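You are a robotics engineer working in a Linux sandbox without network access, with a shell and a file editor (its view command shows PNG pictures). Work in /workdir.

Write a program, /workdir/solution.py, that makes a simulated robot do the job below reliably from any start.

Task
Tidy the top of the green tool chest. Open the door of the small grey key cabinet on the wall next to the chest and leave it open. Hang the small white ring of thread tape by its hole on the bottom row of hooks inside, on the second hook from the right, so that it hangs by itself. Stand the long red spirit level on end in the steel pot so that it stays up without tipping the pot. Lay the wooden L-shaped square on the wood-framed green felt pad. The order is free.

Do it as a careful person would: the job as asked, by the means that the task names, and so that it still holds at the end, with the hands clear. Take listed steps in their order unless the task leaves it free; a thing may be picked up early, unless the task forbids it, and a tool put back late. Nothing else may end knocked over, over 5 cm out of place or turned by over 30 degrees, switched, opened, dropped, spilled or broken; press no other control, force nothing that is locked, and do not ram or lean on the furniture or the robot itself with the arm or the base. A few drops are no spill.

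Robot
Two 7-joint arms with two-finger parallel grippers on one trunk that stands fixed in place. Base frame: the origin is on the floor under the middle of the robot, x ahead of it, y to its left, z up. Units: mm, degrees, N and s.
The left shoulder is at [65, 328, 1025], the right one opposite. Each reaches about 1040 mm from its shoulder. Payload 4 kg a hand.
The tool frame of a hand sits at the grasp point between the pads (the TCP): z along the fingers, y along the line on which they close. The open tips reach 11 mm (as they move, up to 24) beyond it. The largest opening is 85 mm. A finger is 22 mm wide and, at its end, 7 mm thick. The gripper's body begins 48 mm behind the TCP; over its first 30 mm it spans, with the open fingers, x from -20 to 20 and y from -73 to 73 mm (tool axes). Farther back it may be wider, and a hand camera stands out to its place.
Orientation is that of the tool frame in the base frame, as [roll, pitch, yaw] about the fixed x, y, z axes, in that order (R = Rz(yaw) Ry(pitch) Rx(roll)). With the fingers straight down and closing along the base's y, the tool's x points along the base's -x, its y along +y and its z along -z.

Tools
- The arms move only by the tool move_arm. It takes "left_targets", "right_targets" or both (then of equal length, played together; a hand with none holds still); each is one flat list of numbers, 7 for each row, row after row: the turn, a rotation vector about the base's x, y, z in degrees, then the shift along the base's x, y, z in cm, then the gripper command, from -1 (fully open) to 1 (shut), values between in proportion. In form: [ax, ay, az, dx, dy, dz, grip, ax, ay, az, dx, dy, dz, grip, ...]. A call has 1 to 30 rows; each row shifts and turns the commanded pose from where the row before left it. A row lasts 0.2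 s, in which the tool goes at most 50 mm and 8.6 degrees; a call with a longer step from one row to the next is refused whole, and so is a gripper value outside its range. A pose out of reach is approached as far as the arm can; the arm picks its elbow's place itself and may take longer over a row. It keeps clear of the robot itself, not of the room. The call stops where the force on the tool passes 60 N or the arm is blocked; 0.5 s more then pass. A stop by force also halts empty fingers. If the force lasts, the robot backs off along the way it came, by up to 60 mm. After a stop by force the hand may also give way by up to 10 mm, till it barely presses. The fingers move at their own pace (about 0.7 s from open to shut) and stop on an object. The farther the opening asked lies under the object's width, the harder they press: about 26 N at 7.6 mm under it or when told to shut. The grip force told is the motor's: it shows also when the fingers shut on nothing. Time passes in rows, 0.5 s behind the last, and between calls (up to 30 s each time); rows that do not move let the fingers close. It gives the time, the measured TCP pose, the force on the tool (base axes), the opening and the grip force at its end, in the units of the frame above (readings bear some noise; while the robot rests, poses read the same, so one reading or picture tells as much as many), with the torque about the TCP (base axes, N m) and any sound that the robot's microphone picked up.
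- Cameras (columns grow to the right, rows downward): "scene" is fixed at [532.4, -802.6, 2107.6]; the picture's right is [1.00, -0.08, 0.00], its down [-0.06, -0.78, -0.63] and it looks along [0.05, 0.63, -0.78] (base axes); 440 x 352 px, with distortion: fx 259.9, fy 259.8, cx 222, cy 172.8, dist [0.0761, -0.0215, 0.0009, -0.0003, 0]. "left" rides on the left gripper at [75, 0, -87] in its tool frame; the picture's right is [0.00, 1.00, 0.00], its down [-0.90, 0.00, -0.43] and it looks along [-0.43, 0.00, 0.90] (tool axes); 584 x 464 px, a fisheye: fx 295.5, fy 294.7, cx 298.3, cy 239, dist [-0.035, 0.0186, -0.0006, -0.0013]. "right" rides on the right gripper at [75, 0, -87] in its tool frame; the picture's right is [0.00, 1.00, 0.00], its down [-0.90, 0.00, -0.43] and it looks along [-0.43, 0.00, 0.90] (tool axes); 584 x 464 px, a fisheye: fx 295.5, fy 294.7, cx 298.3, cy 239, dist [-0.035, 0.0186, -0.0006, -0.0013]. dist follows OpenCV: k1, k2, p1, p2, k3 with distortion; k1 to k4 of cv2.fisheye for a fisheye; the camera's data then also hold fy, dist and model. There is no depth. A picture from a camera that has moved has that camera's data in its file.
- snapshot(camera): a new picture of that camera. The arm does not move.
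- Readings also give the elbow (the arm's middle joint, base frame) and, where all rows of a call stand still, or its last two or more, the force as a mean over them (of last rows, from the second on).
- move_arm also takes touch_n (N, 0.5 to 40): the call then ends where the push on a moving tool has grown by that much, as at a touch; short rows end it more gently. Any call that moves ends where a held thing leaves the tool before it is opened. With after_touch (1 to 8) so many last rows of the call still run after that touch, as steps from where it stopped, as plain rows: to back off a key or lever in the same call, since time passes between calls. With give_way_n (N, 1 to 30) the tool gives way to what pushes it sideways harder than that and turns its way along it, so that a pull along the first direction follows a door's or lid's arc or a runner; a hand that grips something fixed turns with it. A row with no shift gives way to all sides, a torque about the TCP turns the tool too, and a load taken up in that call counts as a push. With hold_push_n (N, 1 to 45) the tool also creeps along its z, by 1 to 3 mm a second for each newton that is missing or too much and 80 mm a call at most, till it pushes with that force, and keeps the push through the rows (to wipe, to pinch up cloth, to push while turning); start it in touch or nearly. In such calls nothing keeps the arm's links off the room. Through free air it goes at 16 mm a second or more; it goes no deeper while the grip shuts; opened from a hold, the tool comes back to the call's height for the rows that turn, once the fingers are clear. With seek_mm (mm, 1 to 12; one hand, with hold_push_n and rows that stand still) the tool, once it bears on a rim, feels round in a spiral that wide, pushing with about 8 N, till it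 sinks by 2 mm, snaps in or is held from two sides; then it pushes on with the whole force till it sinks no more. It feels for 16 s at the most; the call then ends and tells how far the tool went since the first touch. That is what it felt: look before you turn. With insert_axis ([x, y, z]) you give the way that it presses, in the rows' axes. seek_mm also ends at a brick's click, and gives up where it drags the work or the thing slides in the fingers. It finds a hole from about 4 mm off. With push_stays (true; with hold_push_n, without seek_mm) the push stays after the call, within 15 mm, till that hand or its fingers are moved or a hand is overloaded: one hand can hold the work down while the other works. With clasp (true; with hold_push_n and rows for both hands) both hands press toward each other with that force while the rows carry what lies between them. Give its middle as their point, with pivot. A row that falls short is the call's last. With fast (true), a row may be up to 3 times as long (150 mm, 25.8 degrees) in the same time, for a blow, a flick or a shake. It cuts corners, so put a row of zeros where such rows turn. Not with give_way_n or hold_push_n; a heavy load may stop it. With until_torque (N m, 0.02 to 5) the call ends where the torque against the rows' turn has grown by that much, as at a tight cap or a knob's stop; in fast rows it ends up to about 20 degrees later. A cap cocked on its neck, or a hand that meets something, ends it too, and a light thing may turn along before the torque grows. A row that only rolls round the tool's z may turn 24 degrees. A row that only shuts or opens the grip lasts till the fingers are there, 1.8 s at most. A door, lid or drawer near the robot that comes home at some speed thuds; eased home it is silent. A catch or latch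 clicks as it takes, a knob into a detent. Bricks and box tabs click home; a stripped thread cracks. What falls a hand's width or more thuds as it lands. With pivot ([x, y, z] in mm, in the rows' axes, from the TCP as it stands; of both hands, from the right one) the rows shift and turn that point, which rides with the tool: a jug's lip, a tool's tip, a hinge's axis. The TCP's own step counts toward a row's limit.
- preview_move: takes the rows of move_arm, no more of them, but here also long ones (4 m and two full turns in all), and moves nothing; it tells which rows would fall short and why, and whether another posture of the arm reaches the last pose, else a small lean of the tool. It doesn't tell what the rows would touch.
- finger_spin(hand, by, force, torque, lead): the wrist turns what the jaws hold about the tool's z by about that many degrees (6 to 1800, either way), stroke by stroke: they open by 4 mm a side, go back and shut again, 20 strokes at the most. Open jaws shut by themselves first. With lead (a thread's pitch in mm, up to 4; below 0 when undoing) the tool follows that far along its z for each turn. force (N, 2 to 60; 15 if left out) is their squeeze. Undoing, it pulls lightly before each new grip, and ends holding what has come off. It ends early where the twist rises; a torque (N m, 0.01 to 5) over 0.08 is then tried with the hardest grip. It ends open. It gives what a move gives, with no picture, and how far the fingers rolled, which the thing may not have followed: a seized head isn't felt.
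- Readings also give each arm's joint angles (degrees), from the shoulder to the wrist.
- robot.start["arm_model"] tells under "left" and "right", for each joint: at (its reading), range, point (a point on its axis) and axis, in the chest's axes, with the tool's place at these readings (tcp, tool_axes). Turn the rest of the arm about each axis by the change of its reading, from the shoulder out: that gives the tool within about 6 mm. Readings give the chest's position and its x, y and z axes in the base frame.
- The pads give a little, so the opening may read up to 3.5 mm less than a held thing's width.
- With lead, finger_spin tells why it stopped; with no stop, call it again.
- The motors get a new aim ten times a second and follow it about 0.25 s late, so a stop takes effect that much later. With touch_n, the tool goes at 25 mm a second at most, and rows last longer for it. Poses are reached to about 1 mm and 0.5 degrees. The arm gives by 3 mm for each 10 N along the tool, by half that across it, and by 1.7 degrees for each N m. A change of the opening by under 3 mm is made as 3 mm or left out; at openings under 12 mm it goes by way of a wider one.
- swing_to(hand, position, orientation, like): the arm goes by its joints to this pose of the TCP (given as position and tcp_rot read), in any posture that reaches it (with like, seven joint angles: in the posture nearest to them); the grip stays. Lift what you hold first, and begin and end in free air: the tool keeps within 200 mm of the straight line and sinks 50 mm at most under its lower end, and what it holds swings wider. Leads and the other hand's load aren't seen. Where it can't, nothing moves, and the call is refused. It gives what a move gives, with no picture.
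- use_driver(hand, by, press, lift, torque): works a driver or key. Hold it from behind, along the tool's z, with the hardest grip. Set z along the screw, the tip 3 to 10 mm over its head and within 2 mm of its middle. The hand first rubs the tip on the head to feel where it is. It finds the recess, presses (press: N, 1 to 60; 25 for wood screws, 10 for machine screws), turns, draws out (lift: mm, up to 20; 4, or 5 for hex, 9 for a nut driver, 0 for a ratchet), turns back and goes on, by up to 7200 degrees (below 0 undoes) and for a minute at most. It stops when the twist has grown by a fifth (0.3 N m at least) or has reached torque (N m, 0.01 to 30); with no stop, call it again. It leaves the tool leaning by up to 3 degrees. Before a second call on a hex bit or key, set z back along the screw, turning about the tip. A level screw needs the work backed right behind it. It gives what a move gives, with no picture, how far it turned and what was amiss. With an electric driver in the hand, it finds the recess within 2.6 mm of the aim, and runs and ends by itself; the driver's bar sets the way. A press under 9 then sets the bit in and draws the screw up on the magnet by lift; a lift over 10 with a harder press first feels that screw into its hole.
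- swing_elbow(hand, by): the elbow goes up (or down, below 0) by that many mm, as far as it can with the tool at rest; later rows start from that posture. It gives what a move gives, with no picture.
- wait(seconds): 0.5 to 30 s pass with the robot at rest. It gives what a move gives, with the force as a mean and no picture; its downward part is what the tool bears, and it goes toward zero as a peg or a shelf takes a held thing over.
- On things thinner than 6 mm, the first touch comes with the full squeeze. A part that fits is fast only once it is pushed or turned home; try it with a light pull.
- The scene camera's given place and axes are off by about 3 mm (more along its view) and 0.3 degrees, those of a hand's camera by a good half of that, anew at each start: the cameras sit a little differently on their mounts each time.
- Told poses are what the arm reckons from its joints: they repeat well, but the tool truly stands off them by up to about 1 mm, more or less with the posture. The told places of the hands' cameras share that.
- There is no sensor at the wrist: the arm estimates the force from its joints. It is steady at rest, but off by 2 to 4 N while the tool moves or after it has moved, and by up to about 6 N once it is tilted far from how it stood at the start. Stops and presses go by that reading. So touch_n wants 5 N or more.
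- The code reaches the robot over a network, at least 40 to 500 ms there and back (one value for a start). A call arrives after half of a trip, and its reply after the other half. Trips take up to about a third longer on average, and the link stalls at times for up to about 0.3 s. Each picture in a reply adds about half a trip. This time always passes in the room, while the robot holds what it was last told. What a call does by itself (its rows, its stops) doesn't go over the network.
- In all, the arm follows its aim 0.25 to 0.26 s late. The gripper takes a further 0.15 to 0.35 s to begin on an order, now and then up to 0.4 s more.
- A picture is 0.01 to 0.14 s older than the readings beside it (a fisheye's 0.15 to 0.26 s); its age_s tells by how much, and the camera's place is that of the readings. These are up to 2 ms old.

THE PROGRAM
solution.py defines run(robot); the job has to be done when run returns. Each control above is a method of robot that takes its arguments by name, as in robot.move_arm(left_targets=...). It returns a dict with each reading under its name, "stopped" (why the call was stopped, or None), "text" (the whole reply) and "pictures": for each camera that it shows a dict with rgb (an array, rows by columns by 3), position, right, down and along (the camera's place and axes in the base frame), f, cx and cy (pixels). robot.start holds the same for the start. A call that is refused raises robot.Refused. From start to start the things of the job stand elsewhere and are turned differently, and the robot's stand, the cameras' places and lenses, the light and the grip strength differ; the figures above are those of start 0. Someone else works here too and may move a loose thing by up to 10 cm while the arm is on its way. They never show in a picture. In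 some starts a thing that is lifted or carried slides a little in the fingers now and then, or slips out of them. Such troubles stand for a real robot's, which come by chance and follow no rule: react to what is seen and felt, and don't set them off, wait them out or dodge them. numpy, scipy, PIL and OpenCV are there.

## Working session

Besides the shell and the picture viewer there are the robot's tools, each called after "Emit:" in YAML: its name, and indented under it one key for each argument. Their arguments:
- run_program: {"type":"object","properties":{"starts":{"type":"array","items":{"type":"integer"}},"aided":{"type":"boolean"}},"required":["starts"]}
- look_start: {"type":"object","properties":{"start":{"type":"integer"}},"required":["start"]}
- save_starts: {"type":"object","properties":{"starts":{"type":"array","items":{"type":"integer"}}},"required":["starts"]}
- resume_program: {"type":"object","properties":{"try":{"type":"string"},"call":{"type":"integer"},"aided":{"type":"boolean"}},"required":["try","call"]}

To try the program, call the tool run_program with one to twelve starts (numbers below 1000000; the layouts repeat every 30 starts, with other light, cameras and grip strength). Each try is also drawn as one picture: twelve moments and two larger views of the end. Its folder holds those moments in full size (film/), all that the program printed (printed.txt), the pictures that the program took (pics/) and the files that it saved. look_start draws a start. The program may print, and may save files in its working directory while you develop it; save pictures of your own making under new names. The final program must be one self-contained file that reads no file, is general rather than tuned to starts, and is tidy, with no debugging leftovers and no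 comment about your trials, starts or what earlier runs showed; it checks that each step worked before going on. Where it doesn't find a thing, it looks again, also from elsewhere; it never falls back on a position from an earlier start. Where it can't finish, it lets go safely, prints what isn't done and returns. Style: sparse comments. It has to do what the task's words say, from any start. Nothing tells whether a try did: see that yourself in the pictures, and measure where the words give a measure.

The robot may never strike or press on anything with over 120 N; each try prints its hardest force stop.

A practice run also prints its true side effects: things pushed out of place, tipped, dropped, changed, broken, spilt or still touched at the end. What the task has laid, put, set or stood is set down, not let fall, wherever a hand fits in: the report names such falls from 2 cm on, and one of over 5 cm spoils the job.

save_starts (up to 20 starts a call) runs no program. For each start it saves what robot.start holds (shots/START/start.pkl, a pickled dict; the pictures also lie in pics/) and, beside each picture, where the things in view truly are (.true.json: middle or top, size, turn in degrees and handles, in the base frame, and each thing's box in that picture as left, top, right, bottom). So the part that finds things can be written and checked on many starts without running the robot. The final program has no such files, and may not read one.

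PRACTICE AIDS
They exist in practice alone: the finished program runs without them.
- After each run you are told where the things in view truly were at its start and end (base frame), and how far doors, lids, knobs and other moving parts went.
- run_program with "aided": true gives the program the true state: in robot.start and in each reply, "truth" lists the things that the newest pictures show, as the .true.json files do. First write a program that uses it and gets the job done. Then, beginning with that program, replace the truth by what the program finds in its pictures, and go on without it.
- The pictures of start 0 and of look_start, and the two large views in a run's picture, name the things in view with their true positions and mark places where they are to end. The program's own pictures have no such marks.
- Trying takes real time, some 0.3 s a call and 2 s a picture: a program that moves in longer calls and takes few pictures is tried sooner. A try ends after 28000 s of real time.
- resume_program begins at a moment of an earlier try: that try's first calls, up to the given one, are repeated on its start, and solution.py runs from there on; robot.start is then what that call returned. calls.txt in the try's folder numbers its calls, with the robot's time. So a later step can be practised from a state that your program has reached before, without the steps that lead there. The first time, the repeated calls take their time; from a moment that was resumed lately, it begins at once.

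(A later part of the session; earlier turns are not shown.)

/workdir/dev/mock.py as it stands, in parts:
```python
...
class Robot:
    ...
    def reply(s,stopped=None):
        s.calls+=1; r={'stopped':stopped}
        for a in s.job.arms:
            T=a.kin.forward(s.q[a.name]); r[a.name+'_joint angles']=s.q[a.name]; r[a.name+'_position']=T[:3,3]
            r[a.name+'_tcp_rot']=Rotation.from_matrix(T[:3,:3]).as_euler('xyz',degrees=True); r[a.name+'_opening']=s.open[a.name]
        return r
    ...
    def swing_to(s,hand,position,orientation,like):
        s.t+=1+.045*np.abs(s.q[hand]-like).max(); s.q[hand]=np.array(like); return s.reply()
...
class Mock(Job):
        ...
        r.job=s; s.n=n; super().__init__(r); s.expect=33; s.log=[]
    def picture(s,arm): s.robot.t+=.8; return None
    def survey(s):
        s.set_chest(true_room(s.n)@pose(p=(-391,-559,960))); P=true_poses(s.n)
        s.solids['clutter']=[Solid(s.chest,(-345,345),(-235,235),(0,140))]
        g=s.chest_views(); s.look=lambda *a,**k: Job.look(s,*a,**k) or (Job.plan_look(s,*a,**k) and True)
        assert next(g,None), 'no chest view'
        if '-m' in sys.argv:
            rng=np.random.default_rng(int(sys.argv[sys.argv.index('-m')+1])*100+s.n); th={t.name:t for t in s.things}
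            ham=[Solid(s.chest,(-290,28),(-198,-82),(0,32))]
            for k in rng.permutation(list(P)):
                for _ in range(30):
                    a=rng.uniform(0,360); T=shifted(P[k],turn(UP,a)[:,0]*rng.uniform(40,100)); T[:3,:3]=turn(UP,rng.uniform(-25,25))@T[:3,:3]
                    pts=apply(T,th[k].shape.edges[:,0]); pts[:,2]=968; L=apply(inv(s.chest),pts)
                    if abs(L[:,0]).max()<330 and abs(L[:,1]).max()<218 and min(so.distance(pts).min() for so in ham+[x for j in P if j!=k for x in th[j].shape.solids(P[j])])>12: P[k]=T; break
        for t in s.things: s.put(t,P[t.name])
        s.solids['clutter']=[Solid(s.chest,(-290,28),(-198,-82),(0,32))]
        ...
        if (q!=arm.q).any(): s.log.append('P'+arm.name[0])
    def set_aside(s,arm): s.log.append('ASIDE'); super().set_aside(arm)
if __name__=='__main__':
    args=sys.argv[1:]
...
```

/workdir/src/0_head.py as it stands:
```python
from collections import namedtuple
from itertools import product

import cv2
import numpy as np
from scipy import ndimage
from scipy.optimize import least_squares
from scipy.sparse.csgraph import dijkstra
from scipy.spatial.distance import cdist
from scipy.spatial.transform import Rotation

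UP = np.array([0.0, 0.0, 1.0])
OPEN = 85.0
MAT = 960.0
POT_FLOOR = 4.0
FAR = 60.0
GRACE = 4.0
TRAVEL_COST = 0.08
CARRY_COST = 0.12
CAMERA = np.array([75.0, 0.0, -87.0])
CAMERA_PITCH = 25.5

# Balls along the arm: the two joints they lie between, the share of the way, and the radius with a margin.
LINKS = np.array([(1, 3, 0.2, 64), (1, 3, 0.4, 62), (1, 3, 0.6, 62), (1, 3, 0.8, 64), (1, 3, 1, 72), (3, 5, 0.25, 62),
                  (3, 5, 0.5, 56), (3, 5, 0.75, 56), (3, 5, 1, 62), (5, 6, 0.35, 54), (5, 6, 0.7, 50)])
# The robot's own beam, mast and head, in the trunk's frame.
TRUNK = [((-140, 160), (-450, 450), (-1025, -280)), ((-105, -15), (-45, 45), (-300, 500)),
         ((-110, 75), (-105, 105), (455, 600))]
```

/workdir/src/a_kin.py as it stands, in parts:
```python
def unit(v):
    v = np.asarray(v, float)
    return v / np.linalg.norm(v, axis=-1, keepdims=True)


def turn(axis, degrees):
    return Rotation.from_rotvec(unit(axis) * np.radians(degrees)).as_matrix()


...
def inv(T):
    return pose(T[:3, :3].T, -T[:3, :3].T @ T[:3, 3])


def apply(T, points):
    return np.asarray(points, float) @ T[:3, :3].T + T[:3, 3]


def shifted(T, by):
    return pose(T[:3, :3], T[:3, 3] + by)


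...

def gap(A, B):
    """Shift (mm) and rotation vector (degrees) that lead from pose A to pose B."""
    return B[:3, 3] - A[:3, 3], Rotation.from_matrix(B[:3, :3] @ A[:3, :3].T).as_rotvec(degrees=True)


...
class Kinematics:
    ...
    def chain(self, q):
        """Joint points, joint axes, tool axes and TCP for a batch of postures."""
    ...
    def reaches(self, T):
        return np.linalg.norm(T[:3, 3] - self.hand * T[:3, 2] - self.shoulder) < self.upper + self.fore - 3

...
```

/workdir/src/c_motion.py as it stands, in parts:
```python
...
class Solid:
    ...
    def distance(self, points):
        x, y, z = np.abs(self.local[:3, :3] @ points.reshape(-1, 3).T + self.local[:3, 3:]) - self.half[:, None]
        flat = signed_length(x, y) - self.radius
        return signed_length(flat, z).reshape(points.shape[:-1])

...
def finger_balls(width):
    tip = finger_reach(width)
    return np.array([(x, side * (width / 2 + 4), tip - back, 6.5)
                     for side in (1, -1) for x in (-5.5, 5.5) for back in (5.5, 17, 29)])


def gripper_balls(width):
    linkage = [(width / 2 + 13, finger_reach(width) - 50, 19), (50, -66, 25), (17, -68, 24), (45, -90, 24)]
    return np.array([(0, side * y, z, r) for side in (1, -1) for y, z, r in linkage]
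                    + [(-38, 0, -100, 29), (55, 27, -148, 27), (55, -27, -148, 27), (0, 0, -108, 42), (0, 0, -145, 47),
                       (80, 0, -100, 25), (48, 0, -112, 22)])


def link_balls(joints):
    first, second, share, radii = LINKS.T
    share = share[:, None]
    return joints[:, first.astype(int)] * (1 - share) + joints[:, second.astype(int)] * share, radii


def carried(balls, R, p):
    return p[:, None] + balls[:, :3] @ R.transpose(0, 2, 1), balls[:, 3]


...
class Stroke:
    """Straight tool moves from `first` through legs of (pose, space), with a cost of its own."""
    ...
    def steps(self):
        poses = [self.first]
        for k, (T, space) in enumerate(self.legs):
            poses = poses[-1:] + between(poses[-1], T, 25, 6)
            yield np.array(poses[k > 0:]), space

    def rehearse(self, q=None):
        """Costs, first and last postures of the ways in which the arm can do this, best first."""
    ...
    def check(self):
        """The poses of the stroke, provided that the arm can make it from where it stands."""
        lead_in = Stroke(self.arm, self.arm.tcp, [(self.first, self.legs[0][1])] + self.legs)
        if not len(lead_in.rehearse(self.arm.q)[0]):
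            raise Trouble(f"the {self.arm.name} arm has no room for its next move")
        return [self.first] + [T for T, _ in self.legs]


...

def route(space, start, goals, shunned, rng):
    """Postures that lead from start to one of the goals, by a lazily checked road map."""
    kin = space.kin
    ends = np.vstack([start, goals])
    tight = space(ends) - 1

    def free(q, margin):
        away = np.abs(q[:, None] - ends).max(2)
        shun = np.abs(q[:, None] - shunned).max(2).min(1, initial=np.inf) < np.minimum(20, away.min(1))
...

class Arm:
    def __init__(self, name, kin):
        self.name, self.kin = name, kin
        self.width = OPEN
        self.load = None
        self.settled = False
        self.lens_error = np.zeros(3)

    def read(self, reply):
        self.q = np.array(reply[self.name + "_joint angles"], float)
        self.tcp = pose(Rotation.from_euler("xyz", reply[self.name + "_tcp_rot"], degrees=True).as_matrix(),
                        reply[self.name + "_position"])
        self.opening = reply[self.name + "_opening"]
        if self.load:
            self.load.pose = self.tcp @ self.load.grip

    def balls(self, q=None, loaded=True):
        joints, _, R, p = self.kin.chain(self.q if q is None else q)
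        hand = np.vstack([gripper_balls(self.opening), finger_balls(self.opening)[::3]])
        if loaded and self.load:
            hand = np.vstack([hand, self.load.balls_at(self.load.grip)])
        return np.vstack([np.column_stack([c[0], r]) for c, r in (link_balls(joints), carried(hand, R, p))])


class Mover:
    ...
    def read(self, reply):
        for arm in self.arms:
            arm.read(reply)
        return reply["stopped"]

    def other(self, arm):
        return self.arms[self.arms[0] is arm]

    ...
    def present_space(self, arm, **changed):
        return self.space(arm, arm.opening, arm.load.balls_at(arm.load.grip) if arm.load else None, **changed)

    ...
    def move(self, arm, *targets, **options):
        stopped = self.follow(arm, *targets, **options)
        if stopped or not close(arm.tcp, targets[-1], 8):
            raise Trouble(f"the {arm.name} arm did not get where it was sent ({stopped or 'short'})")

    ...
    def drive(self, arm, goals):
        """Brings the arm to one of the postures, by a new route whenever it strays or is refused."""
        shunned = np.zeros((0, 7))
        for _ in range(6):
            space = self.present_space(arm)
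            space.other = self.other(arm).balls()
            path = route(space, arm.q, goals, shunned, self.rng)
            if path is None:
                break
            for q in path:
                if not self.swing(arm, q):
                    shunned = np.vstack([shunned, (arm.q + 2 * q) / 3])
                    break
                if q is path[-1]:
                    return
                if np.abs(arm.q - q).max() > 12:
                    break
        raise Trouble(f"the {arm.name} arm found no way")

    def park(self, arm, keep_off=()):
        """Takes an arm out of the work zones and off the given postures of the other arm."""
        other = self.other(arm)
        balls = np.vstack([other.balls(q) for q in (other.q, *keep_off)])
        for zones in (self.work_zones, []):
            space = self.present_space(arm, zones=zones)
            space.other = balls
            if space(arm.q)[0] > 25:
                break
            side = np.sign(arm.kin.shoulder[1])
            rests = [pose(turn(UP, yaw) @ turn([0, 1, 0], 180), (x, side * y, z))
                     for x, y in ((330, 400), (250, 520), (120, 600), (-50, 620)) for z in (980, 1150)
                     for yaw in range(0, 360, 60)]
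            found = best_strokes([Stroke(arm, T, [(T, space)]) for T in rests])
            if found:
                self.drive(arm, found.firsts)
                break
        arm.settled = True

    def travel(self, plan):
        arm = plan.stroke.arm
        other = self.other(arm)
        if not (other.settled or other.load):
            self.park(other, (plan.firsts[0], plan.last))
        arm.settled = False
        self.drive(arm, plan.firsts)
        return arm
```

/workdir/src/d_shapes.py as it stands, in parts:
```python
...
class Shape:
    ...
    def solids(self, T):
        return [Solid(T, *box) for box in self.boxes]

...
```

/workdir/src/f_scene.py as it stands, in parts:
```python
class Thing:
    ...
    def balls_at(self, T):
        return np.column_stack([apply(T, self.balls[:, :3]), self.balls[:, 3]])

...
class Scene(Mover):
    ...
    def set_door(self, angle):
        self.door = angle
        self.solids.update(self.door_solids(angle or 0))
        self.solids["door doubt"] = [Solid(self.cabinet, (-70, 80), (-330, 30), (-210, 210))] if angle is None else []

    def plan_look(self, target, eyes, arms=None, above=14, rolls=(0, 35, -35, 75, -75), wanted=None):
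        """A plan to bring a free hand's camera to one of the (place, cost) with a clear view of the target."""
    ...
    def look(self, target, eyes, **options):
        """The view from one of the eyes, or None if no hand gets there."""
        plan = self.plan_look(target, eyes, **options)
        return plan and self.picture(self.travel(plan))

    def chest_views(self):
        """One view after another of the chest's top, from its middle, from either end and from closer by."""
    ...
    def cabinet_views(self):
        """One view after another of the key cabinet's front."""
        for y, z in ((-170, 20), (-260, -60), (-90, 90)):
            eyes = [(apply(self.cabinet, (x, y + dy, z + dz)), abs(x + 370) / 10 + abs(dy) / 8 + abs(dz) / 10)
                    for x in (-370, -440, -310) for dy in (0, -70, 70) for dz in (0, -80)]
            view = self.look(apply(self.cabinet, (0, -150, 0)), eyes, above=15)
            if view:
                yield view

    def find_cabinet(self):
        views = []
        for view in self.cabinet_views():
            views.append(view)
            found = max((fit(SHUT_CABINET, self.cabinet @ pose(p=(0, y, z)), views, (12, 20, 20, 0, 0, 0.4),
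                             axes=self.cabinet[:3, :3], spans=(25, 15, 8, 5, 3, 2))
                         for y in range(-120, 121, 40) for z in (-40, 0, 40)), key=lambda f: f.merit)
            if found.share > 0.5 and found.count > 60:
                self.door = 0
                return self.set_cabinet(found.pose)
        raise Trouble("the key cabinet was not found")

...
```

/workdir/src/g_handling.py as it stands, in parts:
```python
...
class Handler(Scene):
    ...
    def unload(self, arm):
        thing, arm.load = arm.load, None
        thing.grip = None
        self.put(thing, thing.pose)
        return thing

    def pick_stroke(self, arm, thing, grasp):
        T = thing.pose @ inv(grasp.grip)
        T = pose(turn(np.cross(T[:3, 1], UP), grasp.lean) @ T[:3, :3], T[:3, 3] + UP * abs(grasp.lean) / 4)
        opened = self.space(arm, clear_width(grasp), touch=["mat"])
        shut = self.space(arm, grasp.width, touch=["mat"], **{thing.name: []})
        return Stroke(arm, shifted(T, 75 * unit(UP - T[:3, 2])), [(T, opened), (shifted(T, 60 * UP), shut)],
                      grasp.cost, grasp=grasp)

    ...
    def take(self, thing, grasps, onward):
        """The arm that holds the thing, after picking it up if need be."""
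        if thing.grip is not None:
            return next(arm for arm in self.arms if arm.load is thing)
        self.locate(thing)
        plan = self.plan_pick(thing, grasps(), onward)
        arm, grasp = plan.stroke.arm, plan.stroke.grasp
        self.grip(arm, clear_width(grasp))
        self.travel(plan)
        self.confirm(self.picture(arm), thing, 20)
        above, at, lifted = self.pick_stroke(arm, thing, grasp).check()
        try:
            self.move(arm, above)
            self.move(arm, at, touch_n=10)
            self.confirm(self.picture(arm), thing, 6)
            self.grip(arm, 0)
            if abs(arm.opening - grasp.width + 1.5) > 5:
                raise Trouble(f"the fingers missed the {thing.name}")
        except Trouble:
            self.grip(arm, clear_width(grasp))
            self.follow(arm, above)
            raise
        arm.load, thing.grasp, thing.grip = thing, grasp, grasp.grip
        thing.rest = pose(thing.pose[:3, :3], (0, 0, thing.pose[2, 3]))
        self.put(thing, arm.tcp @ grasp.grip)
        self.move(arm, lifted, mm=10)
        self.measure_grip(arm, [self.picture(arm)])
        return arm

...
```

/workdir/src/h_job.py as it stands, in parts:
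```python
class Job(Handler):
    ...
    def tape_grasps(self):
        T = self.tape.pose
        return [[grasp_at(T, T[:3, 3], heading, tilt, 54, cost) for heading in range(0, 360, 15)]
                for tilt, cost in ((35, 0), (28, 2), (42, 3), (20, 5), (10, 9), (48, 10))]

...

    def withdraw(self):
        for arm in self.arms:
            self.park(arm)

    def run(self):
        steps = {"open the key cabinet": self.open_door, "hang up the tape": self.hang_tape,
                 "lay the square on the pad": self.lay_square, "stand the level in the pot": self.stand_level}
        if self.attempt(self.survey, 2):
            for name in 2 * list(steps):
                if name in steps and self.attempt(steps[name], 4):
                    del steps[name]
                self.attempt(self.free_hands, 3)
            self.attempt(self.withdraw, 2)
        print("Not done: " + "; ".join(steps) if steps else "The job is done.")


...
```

View /workdir/start0/pics/000_scene.png

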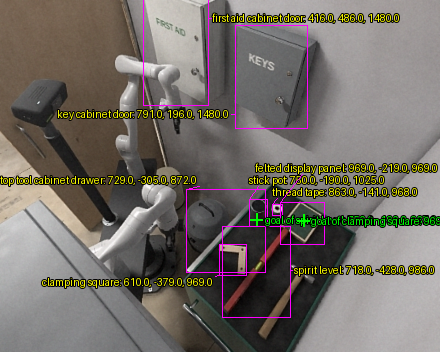

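```bash
cd /workdir && python - <<'E'
import re
p='src/f_scene.py'; s=open(p).read()
s=s.replace('''            view = self.look(apply(self.cabinet, (0, -150, 0)), eyes, above=15)''','''            view = self.look(apply(self.cabinet, (-15, -150, 0)), eyes, above=15)''')
s=s.replace("if found.share > 0.5 and found.count > 60:\n                self.door = 0","if found.share > 0.5 and found.count > 50:\n                self.door = 0")
open(p,'w').write(s)
p='dev/mock.py'; s=open(p).read()
s=s.replace("s.robot.t+=.8; return None","s.robot.t+=.8; return True")
s=s.replace("g=s.chest_views(); s.look=lambda *a,**k: Job.look(s,*a,**k) or (Job.plan_look(s,*a,**k) and True)","g=s.chest_views()")
open(p,'w').write(s)
E
export OMP_NUM_THREADS=1 OPENBLAS_NUM_THREADS=1; (timeout 500 python dev/mock.py 0 1 4 -v > /tmp/a.txt 2>&1 &  timeout 500 python dev/mock.py 7 19 6 -v > /tmp/b.txt 2>&1; wait); cat /tmp/a.txt /tmp/b.txt
```

```text
0 hang_tape: no hand reaches the tape
hang_tape: no hand reaches the tape
hang_tape: no hand reaches the tape
hang_tape: no hand reaches the tape
hang_tape: no hand reaches the tape
hang_tape: no hand reaches the tape
hang_tape: no hand reaches the tape
hang_tape: no hand reaches the tape
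withdraw: the right arm found no way
withdraw: the right arm found no way
Not done: hang up the tape
     look:r30(10s) look:r12(7s) pull:r56(19s) look:r15(15s) square[t45 l0 2s] take:r21(3s) carr:r54(7s) level[t14 l0 1s] take:r26(13s) carr:r15(7s) watc:l34(9s) Pl | calls 63 sim 140 cpu 42
1 open_door: the right arm found no way
open_door: the right arm found no way
open_door: the right arm found no way
open_door: the right arm found no way
hang_tape: the door is not open
hang_tape: the door is not open
hang_tape: the door is not open
hang_tape: the door is not open
open_door: the right arm found no way
open_door: the right arm found no way
open_door: the right arm found no way
open_door: the right arm found no way
hang_tape: the door is not open
hang_tape: the door is not open
hang_tape: the door is not open
hang_tape: the door is not open
withdraw: the right arm found no way
withdraw: the right arm found no way
Not done: open the key cabinet; hang up the tape
     Pl look:r30(12s) look:r12(8s) square[t45 l0 2s] take:r58(3s) carr:r40(8s) level[t14 l0 1s] take:r13(6s) carr:r14(5s) watc:l38(11s) Pl | calls 44 sim 89 cpu 100
/workdir/src/c_motion.py:355: UserWarning: Gimbal lock detected. Setting third angle to zero since it is not possible to uniquely determine all angles.
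  self.drive(arm, plan.firsts)
/workdir/src/c_motion.py:302: UserWarning: Gimbal lock detected. Setting third angle to zero since it is not possible to uniquely determine all angles.
  stopped = self.read(self.robot.swing_to(
/workdir/src/c_motion.py:274: UserWarning: Gimbal lock detected. Setting third angle to zero since it is not possible to uniquely determine all angles.
  return self.read(self.robot.move_arm(**{arm.name + "_targets": flat}, **options))
4 The job is done.
     look:r25(8s) look:r11(8s) pull:r53(6s) look:r9(7s) tape[t20 l0 1s] take:r49(12s) carr:r32(9s) square[t35 l0 1s] take:r20(6s) carr:r26(8s) level[t0 l0 1s] take:r6(4s) carr:r13(6s) watc:l50(12s) Pl | calls 75 sim 152 cpu 17
/workdir/src/c_motion.py:355: UserWarning: Gimbal lock detected. Setting third angle to zero since it is not possible to uniquely determine all angles.
  self.drive(arm, plan.firsts)
/workdir/src/c_motion.py:302: UserWarning: Gimbal lock detected. Setting third angle to zero since it is not possible to uniquely determine all angles.
  stopped = self.read(self.robot.swing_to(
/workdir/src/c_motion.py:274: UserWarning: Gimbal lock detected. Setting third angle to zero since it is not possible to uniquely determine all angles.
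  return self.read(self.robot.move_arm(**{arm.name + "_targets": flat}, **options))
7 open_door: the left arm found no way
open_door: the left arm found no way
withdraw: the left arm found no way
withdraw: the left arm found no way
The job is done.
     look:l21(10s) look:l9(6s) pull:l25(6s) look:l15(12s) tape[t35 l0 5s] take:l16(8s) carr:l33(8s) square[t45 l0 2s] take:l25(8s) carr:l25(7s) level[t0 l6 1s] take:l23(5s) carr:l9(8s) watc:r47(16s) | calls 74 sim 149 cpu 74
19 open_door: the left arm found no way
withdraw: the left arm found no way
withdraw: the left arm found no way
The job is done.
     look:l22(10s) look:l11(6s) pull:l28(8s) look:l16(13s) tape[t35 l0 4s] take:l15(10s) carr:l31(7s) square[t55 l0 1s] take:l18(7s) carr:l30(6s) level[t0 l-18 1s] take:l81(6s) carr:l12(6s) watc:r38(12s) | calls 74 sim 147 cpu 63
6 The job is done.
     look:r25(10s) look:r12(7s) pull:r31(3s) look:r10(7s) tape[t42 l0 1s] take:r49(15s) carr:r36(9s) square[t45 l0 2s] take:r23(6s) carr:r30(6s) level[t0 l0 1s] take:r9(5s) carr:r10(5s) watc:l51(12s) Pl | calls 73 sim 149 cpu 19
```

```bash
cd /workdir && python - <<'E'
p='src/a_kin.py'; s=open(p).read()
s=s.replace('''def gap(A, B):''','''def roll_pitch_yaw(R):
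    yaw = np.degrees(np.arctan2(R[1, 0], R[0, 0]))
    R = turn(UP, -yaw) @ R
    return np.r_[np.degrees(np.arctan2([-R[1, 2], -R[2, 0]], [R[1, 1], R[0, 0]])), yaw]


def gap(A, B):''')
open(p,'w').write(s)
p='src/c_motion.py'; s=open(p).read()
s=s.replace('''            stopped = self.read(self.robot.swing_to(
                hand=arm.name, position=T[:3, 3].tolist(), like=q.tolist(),
                orientation=Rotation.from_matrix(T[:3, :3]).as_euler("xyz", degrees=True).tolist()))''','''            stopped = self.read(self.robot.swing_to(hand=arm.name, position=T[:3, 3].tolist(), like=q.tolist(),
                                                    orientation=roll_pitch_yaw(T[:3, :3]).tolist()))''')
open(p,'w').write(s)
p='dev/mock.py'; s=open(p).read()
s=s.replace("Rotation.from_matrix(T[:3,:3]).as_euler('xyz',degrees=True)","roll_pitch_yaw(T[:3,:3])")
s=s.replace("if __name__=='__main__':","""def why(job,arm,q=None,T=None,width=None,load=None,top=3):
    out=[]; width=width or arm.opening
    if q is not None:
        J,_,R,p=arm.kin.chain(q); parts={'link':link_balls(J)}
    else: R,p=T[None,:3,:3],T[None,:3,3]; parts={}
    parts['body']=carried(gripper_balls(width),R,p); parts['fing']=carried(finger_balls(width),R,p)
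    if arm.load: parts['load']=carried(arm.load.balls_at(arm.load.grip),R,p)
    ob=job.other(arm).balls()
    for n,(c,r) in parts.items():
        for k,g in job.solids.items():
            for i,so in enumerate(g):
                d=so.distance(c[0])-r; out.append((round(d.min(),1),f'{n}{d.argmin()}',f'{k}{i}'))
        d=cdist(c[0],ob[:,:3])-r[:,None]-ob[:,3]; i,k=np.unravel_index(d.argmin(),d.shape); out.append((round(d.min(),1),f'{n}{i}',f'other{k}'))
    return [(float(a),b,c) for a,b,c in sorted(out)[:top]]
if __name__=='__main__':""")
s=s.replace("    def set_aside(s,arm):","""    def drive(s,arm,goals):
        try: super().drive(arm,goals)
        except Trouble:
            sp=s.present_space(arm); sp.other=s.other(arm).balls()
            print('NOWAY',arm.name,arm.q,sp(arm.q),why(s,arm,arm.q),'->',goals[0],sp(goals),why(s,arm,goals[0])); raise
    def attempt(s,step,tries): return super().attempt(step,1)
    def set_aside(s,arm):""")
open(p,'w').write(s)
E
export OMP_NUM_THREADS=1 OPENBLAS_NUM_THREADS=1; (timeout 500 python dev/mock.py 0 1 > /tmp/a.txt 2>&1 &  timeout 500 python dev/mock.py 7 19 > /tmp/b.txt 2>&1; wait); cat /tmp/a.txt /tmp/b.txt
```

```text
0 hang_tape: no hand reaches the tape
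hang_tape: no hand reaches the tape
NOWAY right [-17.9  41.4   1.5 100.8  64.4 -89.5 -35.3] [36.6] [(36.6, 'fing6', 'level0'), (52.9, 'fing9', 'level1'), (60.7, 'fing6', 'level2')] -> [-57.    6.4  60.  115.9  -6.3  61.  -60.1] [60. 60. 60. 60. 60. 60.] [(115.2, 'link8', 'room4'), (116.6, 'body5', 'room4'), (144.6, 'fing6', 'room4')]
withdraw: the right arm found no way
Not done: hang up the tape
     look:r30 look:r12 pull:r56 look:r15 square[t45 l0 2s] take:r21 carr:r54 level[t14 l0 1s] take:r26 carr:r15 watc:l34 Pl | calls 63 sim 140 cpu 30
1 NOWAY right [ 33.8  13.1  -0.1  83.7  45.8 -20.  -45.8] [60.] [(108.6, 'link4', 'room4'), (122.1, 'link4', 'trunk2'), (211.9, 'link4', 'trunk1')] -> [-57.2   6.4  59.9 115.9  -6.3  61.  -60.1] [15.3 15.2 15.2 15.3 15.1 15.2] [(15.3, 'link8', 'room4'), (16.6, 'body5', 'room4'), (33.7, 'fing6', 'room4')]
open_door: the right arm found no way
hang_tape: the door is not open
NOWAY right [63.  28.  27.2 85.2 77.7 42.3 75.6] [29.9] [(29.9, 'body1', 'other27'), (36.6, 'fing6', 'level0'), (52.9, 'fing9', 'level1')] -> [-42.1  12.1  81.5 116.1 -13.5  62.7 -50.3] [15.3 15.2 15.3 15.2 15.2 15.1] [(15.3, 'link8', 'room4'), (16.6, 'body5', 'room4'), (44.6, 'fing6', 'room4')]
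open_door: the right arm found no way
hang_tape: the door is not open
NOWAY right [63.  28.  27.2 85.2 77.7 42.3 75.6] [36.6] [(36.6, 'fing6', 'level0'), (52.9, 'fing9', 'level1'), (55.6, 'link4', 'trunk2')] -> [-42.1  12.1  81.5 116.1 -13.5  62.7 -50.3] [15.3 15.2 15.3 15.2 15.2 15.1] [(15.3, 'link8', 'room4'), (16.6, 'body5', 'room4'), (44.6, 'fing6', 'room4')]
withdraw: the right arm found no way
Not done: open the key cabinet; hang up the tape
     Pl look:r30 look:r12 square[t45 l0 2s] take:r58 carr:r40 level[t14 l0 1s] take:r13 carr:r14 watc:l38 Pl | calls 45 sim 91 cpu 32
7 NOWAY left [ 15.3 -74.5   2.4  87.3  32.4  77.9  85.1] [46.2] [(46.2, 'fing9', 'knob0'), (75.9, 'fing3', 'leaf0'), (79.3, 'body4', 'knob0')] -> [-126.8  -70.3  -31.5   97.1  -21.8   44.6  -17.3] [60. 60. 60. 60. 60. 60.] [(126.4, 'body5', 'leaf0'), (141.7, 'fing6', 'leaf0'), (143.0, 'link4', 'room4')]
open_door: the left arm found no way
NOWAY left [ 39.7  76.1 152.1  82.6 -24.3  63.1 -21.4] [37.1] [(37.1, 'body12', 'other24'), (43.6, 'link10', 'other24'), (119.4, 'link4', 'chest1')] -> [ -2.2 -22.8  90.3 116.1  25.1  66.  -38.3] [44.  44.  43.9 43.9 43.9 43.9] [(44.0, 'link8', 'room5'), (49.5, 'link8', 'room6'), (67.8, 'link2', 'other8')]
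withdraw: the left arm found no way
The job is done.
     look:l21 look:l9 pull:l25 tape[t35 l0 5s] take:l13 carr:l30 square[t45 l0 2s] take:l29 carr:l25 level[t0 l6 1s] take:l22 carr:l10 watc:r47 look:l15 | calls 69 sim 138 cpu 40
19 NOWAY left [ 17.5 -69.8   5.6  99.2  37.1  62.7  77.1] [46.2] [(46.2, 'fing9', 'knob0'), (75.9, 'fing3', 'leaf0'), (79.3, 'body4', 'knob0')] -> [-132.1  -68.6  -43.1   82.   -13.3   52.   -34.2] [60. 60. 60. 60. 60. 60.] [(126.4, 'body5', 'leaf0'), (141.7, 'fing6', 'leaf0'), (145.9, 'body4', 'knob0')]
open_door: the left arm found no way
NOWAY left [ 44.1  78.8 158.8  79.8 -35.   68.3 -16.1] [49.9] [(49.9, 'body8', 'other24'), (58.0, 'link10', 'other20'), (152.0, 'body1', 'level1')] -> [ 12.   -7.  121.  116.    6.8  60.6 -14.2] [44.1 44.1 44.  44.  44.  44. ] [(44.1, 'link8', 'room5'), (91.2, 'link8', 'room6'), (91.8, 'body9', 'room5')]
withdraw: the left arm found no way
The job is done.
     look:l22 look:l11 pull:l28 tape[t35 l0 3s] take:l13 carr:l30 square[t45 l0 1s] take:l25 carr:l25 level[t0 l-18 1s] take:l79 carr:l12 watc:r38 look:l20 | calls 69 sim 141 cpu 44
```

```bash
cd /workdir && python - <<'E'
p='src/c_motion.py'; s=open(p).read()
a=s.index('def route('); b=s.index('class Arm:')
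s=s[:a]+'''class Router:
    """Finds joint moves from a posture to one of several goals, by growing a tree from either side."""

    def __init__(self, space, start, goals, shunned, rng):
        self.space, self.shunned, self.rng = space, shunned, rng
        self.ends = np.vstack([start, goals])
        self.tight = space(self.ends) - 1

    def advance(self, a, b, margin):
        """The share of each way from a to b that is free. Close to a tight end less room is asked."""
        a, b = np.broadcast_arrays(np.atleast_2d(a), b)
        counts = (np.abs(b - a).sum(1) / 6).astype(int) + 1
        way, share = np.repeat(np.arange(len(a)), counts), np.concatenate([np.arange(1, n + 1) / n for n in counts])
        q = a[way] + share[:, None] * (b - a)[way]
        away = cdist(q, self.ends, "chebyshev")
        blocked = self.space(q) < np.minimum(margin, (self.tight + 0.6 * away).min(1))
        blocked |= cdist(q, self.shunned, "chebyshev").min(1, initial=np.inf) < np.minimum(20, away.min(1))
        free = np.ones(len(a))
        np.minimum.at(free, way[blocked], (share - 1 / counts[way])[blocked])
        return free

    def connect(self, margin, rounds):
        kin, rng = self.space.kin, self.rng
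        q, parent = self.ends, np.arange(len(self.ends))
        side, fresh = parent > 0, parent[1:]
        for k in range(rounds):
            distances = cdist(q[fresh], q) + 1e6 * (side[fresh, None] == side)
            order = np.argsort(distances.min(1))[:8]
            a, b = fresh[order], distances.argmin(1)[order]
            joined = np.flatnonzero(self.advance(q[a], q[b], margin) == 1)
            if len(joined):
                path = sorted([a[joined[0]], b[joined[0]]], key=lambda node: side[node])
                while parent[path[0]] != path[0]:
                    path.insert(0, parent[path[0]])
                while parent[path[-1]] != path[-1]:
                    path.append(parent[path[-1]])
                return q[path]
            aims = rng.choice(q, 40) + rng.normal(size=(40, 7)) * rng.uniform(10, 35 + 3 * k, (40, 1))
            aims = np.clip(aims, kin.low + [8, 8, 8, 15, 8, 8, 8], kin.high - 8)
            near = (cdist(aims, q) + 1e6 * (side == k % 2)).argmin(1)
            share = self.advance(q[near], aims, margin)[:, None]
            grown = share[:, 0] > 0
            fresh = np.r_[0, len(q) + np.arange(grown.sum())]
            q = np.vstack([q, (q[near] + np.where(share < 1, 0.8 * share, 1) * (aims - q[near]))[grown]])
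            parent, side = np.r_[parent, near[grown]], np.r_[side, side[near[grown]]]
        return None

    def shorten(self, path, margin):
        for k in range(12):
            last = np.flatnonzero(np.r_[1, self.advance(path[0], path[2:], margin) == 1]).max() if len(path) > 2 else 0
            path = np.delete(path, np.arange(1, last + 1), 0)[::-1]
            for n in range(1, len(path) - 1):
                a, via, b = path[n - 1:n + 2]
                options = via + ((a + b) / 2 - via) * self.rng.uniform(0, 1, (10, 7)) ** self.rng.uniform(0.3, 3, (10, 1))
                options = options[(self.advance(a, options, margin) == 1) & (self.advance(b, options, margin) == 1)]
                path[n] = min([via, *options], key=lambda q: np.linalg.norm(q - a) + np.linalg.norm(q - b))
        return path

    def route(self):
        for margin, rounds in ((35, 12), (25, 20), (12, 40)):
            path = self.connect(margin, rounds)
            if path is not None:
                path = self.shorten(path, margin)
                return [piece for a, b in zip(path, path[1:])
                        for piece in np.linspace(a, b, int(np.abs(a - b).max() / 55) + 2)[1:]]
        return None


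'''+s[b:]
s=s.replace("path = route(space, arm.q, goals, shunned, self.rng)","path = Router(space, arm.q, goals, shunned, self.rng).route()")
a=s.index('    def park('); b=s.index('    def travel(')
s=s[:a]+'''    def park(self, arm, keep_off):
        """Takes an arm out of the work zones and off the given postures of the other arm."""
        other = self.other(arm)
        space = self.present_space(arm, zones=self.work_zones)
        space.other = np.vstack([other.balls(q) for q in (other.q, *keep_off)])
        if space(arm.q)[0] < 25:
            q = arm.q[None]
            for spread in (60, 40, 25, 15):
                tried = self.rng.choice(q, 2000) + self.rng.normal(size=(2000, 7)) * spread
                q = np.vstack([q, np.clip(tried, arm.kin.low + 20, arm.kin.high - 20)])
                q = q[np.argsort(np.linalg.norm(q - arm.q, axis=1) - 5 * space(q))[:12]]
            self.drive(arm, q[:4])
        arm.settled = True

'''+s[b:]
open(p,'w').write(s)
p='src/0_head.py'; s=open(p).read()
s=s.replace("from scipy.optimize import least_squares\nfrom scipy.sparse.csgraph import dijkstra\n","")
open(p,'w').write(s)
p='src/h_job.py'; s=open(p).read()
s=s.replace('''    def withdraw(self):
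        for arm in self.arms:
            self.park(arm)

''','').replace("            self.attempt(self.withdraw, 2)\n","")
open(p,'w').write(s)
E
grep -n least_squares src/*.py
cat > dev/t19.py <<'E'
exec(open('/workdir/dev/mock.py').read().split("if __name__")[0])
n=int(sys.argv[1]); r=Robot(n); j=Mock(r,n); j.survey(); j.set_door(98)
for a in j.arms: a.settled=False
for g in j.tape_grasps():
  for a in j.arms:
    out=[]
    for k,gr in enumerate(g):
        st=j.pick_stroke(a,j.tape,gr); T=st.legs[0][0]
        if not all(a.kin.reaches(t) for t in [st.first]+[t for t,_ in st.legs]): continue
        hand=min(sp.hand(Ts[:,:3,:3],Ts[:,:3,3]).min() for Ts,sp in st.steps())
        c=st.rehearse()[0]
        w=[x for x in why(j,a,T=T,width=85,top=5) if not (x[2]=='mat0' and x[1][0]=='f') and x[2][:5]!='other'][0]
        out.append(f'{k*15}:{hand:.0f}{w[1:] if hand<0 else ""}'+(f'c{c[0]:.0f}' if len(c) else ''))
    print(a.name,g[0].cost,' '.join(out))
E
export OMP_NUM_THREADS=1 OPENBLAS_NUM_THREADS=1; python dev/t19.py 0 | cut -c1-700
```

```text
left 0 
right 0 0:-23('body12', 'pot0') 15:-38('body12', 'pot0') 30:-38('body12', 'pot0') 45:-25('body12', 'pot0') 345:-15('body3', 'pot0')
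left 2 
right 2 
left 3 
right 3 0:-32('body12', 'pot0') 15:-45('body12', 'pot0') 30:-45('body12', 'pot0') 45:-35('body12', 'pot0') 330:-11('body1', 'pot0') 345:-21('body3', 'pot0')
left 5 
right 5 
left 9 
right 9 
left 10 330:-11('body1', 'pot0')
right 10 0:-35('body12', 'pot0') 15:-56('body12', 'pot0') 30:-56('body12', 'pot0') 45:-37('body12', 'pot0') 60:-29('body7', 'pot0') 330:-11('body1', 'pot0') 345:-27('body3', 'pot0')
```

```bash
cd /workdir && python - <<'E'
p='src/g_handling.py'; s=open(p).read()
s=s.replace('''        shut = self.space(arm, grasp.width, touch=["mat"], **{thing.name: []})
        return Stroke(arm, shifted(T, 75 * unit(UP - T[:3, 2])), [(T, opened), (shifted(T, 60 * UP), shut)],
                      grasp.cost, grasp=grasp)''','''        load = thing.balls_at(inv(T) @ thing.pose) - [0, 0, 0, 3]
        shut = self.space(arm, grasp.width, load, ["mat"], **{thing.name: []})
        above = shifted(T, 75 * unit(UP - T[:3, 2]))
        return Stroke(arm, above, [(T, opened), (shifted(T, 20 * UP), shut), (above, shut)], grasp.cost, grasp=grasp)''')
s=s.replace("above, at, lifted = self.pick_stroke(arm, thing, grasp).check()","above, at, lifted, _ = self.pick_stroke(arm, thing, grasp).check()")
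s=s.replace("self.move(arm, lifted, mm=10)","self.move(arm, lifted, above, mm=10)")
s=s.replace("arm.load, thing.grasp, thing.grip = thing, grasp, grasp.grip","arm.load, thing.grasp, thing.grip = thing, grasp, inv(arm.tcp) @ thing.pose")
s=s.replace("self.put(thing, arm.tcp @ grasp.grip)","self.put(thing, thing.pose)")
open(p,'w').write(s)
p='src/h_job.py'; s=open(p).read()
s=s.replace("for heading in range(0, 360, 15)]\n                for tilt, cost in ((35, 0), (28, 2), (42, 3), (20, 5), (10, 9), (48, 10))]","for heading in range(0, 360, 6)]\n                for tilt, cost in ((35, 0), (28, 2), (42, 3), (20, 5), (10, 9), (48, 8), (53, 12))]")
open(p,'w').write(s)
E
export OMP_NUM_THREADS=1 OPENBLAS_NUM_THREADS=1; (timeout 560 python dev/mock.py $(seq 0 2 29) > /tmp/a.txt 2>&1 &  timeout 560 python dev/mock.py $(seq 1 2 29) > /tmp/b.txt 2>&1; wait); cat /tmp/a.txt /tmp/b.txt
```

```text
0 The job is done.
     look:r30 look:r12 pull:r56 look:r16 tape[t48 l0 1s] Pr take:l55 carr:l36 square[t45 l0 2s] Pl take:r24 carr:r54 level[t14 l0 1s] take:r26 carr:r13 watc:l48 | calls 85 sim 184 cpu 23
2 The job is done.
     Pl look:r30 look:r12 Pr pull:l41 look:l15 tape[t42 l0 2s] take:l21 carr:l31 square[t45 l0 1s] Pl take:r23 carr:r87 level[t14 l0 1s] take:r12 carr:r14 watc:l42 | calls 73 sim 153 cpu 15
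4 The job is done.
     look:r25 look:r11 pull:r53 look:r9 tape[t20 l0 2s] take:r47 carr:r34 square[t35 l0 1s] take:r20 carr:r25 level[t0 l0 1s] take:r6 carr:r13 watc:l50 | calls 71 sim 143 cpu 12
6 The job is done.
     look:r25 look:r13 pull:r34 look:r9 tape[t48 l0 1s] take:r66 carr:r45 square[t45 l0 2s] take:r25 carr:r30 level[t0 l0 1s] take:r9 carr:r10 watc:l57 | calls 75 sim 151 cpu 14
8 hang_tape: no hand reaches the tape
hang_tape: no hand reaches the tape
Not done: hang up the tape
     Pl look:r30 look:r14 Pr pull:l59 look:l14 square[t45 l0 2s] Pl take:r24 carr:r45 level[t14 l0 1s] take:r12 carr:r14 watc:l26 | calls 62 sim 126 cpu 16
10 The job is done.
     Pl look:r30 look:r12 Pr pull:l40 look:l15 tape[t48 l0 1s] take:l48 carr:l41 square[t45 l0 2s] Pl take:r25 carr:r44 level[t14 l0 1s] take:r16 carr:r14 watc:l32 | calls 87 sim 180 cpu 18
12 The job is done.
     Pl look:r30 look:r12 Pr pull:l41 look:l15 tape[t42 l0 4s] take:l13 carr:l31 square[t55 l0 2s] Pl take:r35 carr:r27 level[t-14 l0 1s] take:r17 carr:r23 watc:l25 | calls 76 sim 160 cpu 17
14 The job is done.
     Pl look:r30 look:r14 Pr pull:l60 look:l14 tape[t48 l0 1s] take:l31 carr:l35 square[t55 l0 2s] Pl take:r35 carr:r21 level[t14 l0 1s] take:r13 carr:r12 watc:l27 | calls 74 sim 148 cpu 13
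16 The job is done.
     look:r30 look:r12 pull:r56 look:r16 tape[t42 l0 2s] take:r20 carr:r32 square[t55 l0 3s] take:r22 carr:r78 level[t14 l0 1s] take:r24 carr:r13 watc:l34 | calls 82 sim 170 cpu 19
18 The job is done.
     look:r30 look:r12 pull:r56 look:r15 tape[t35 l0 3s] take:r13 carr:r30 square[t45 l0 3s] take:r51 carr:r77 level[t14 l6 1s] take:r28 carr:r13 watc:l51 | calls 75 sim 157 cpu 25
20 The job is done.
     Pl look:r30 look:r14 Pr pull:l60 look:l15 tape[t48 l0 1s] take:l37 carr:l36 square[t55 l0 2s] Pl take:r69 carr:r54 level[t14 l0 1s] take:r14 carr:r14 watc:l27 | calls 75 sim 150 cpu 12
22 NOWAY left [  62.7  106.    94.7  106.2   19.7   33.9 -119.9] [60.] [(62.5, 'fing0', 'room0'), (84.0, 'body0', 'room0'), (112.8, 'link4', 'trunk0')] -> [ 81.3  37.2  14.2  52.2  60.2  86.4 -59. ] [41.7] [(41.7, 'link5', 'other4'), (51.7, 'link4', 'trunk1'), (52.1, 'link4', 'trunk2')]
stand_level: the left arm found no way
The job is done.
     Pr look:l29 look:l9 pull:l29 look:l14 tape[t42 l0 2s] take:l26 carr:l31 square[t55 l0 1s] Pl take:r23 carr:r26 level[t14 l0 1s] take:r12 carr:r12 ASIDE set_:r47 level[t14 l0 1s] take:r8 carr:r13 watc:l50 | calls 99 sim 191 cpu 41
24 The job is done.
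     look:r30 look:r12 pull:r56 look:r16 tape[t35 l0 3s] take:r10 carr:r29 square[t55 l0 2s] take:r40 carr:r75 level[t14 l0 1s] take:r15 carr:r12 watc:l51 | calls 79 sim 163 cpu 21
26 The job is done.
     Pl look:r30 look:r12 Pr pull:l40 look:l15 tape[t42 l0 2s] take:l30 carr:l31 square[t55 l0 2s] Pl take:r18 carr:r39 level[t14 l0 1s] take:r15 carr:r14 watc:l46 | calls 77 sim 159 cpu 17
28 The job is done.
     look:r30 look:r12 pull:r56 look:r16 tape[t48 l0 1s] Pr take:l36 carr:l36 square[t45 l0 2s] Pl take:r25 carr:r101 level[t14 l0 1s] take:r14 carr:r14 watc:l26 | calls 78 sim 170 cpu 19
1 The job is done.
     Pl look:r30 look:r12 Pr pull:l40 look:l15 tape[t48 l0 1s] take:l46 carr:l40 square[t45 l0 2s] Pl take:r59 carr:r40 level[t14 l0 1s] take:r13 carr:r16 watc:l31 | calls 79 sim 164 cpu 19
3 hang_tape: no hand reaches the tape
lay_square: there is no room to put the square down
free_hands: there is no room to put the square down
hang_tape: no hand reaches the tape
Traceback (most recent call last):
  File "/workdir/dev/mock.py", line 90, in <module>
    t=time.time(); r=Robot(n); j=Mock(r,n); print(n,end=' '); j.run(); print('    ',' '.join(j.log),f'| calls {r.calls} sim {r.t:.0f} cpu {time.time()-t:.0f}',flush=True)
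                                                              ~~~~~^^
  File "/workdir/src/h_job.py", line 241, in run
    if name in steps and self.attempt(steps[name], 4):
                         ~~~~~~~~~~~~^^^^^^^^^^^^^^^^
  File "/workdir/dev/mock.py", line 70, in attempt
    def attempt(s,step,tries): return super().attempt(step,1)
                                      ~~~~~~~~~~~~~~~^^^^^^^^
  File "/workdir/src/h_job.py", line 225, in attempt
    step()
    ~~~~^^
  File "/workdir/src/h_job.py", line 127, in lay_square
    arm = self.take(square, self.square_grasps, self.lay_strokes)
  File "/workdir/src/g_handling.py", line 82, in take
    return next(arm for arm in self.arms if arm.load is thing)
StopIteration
```

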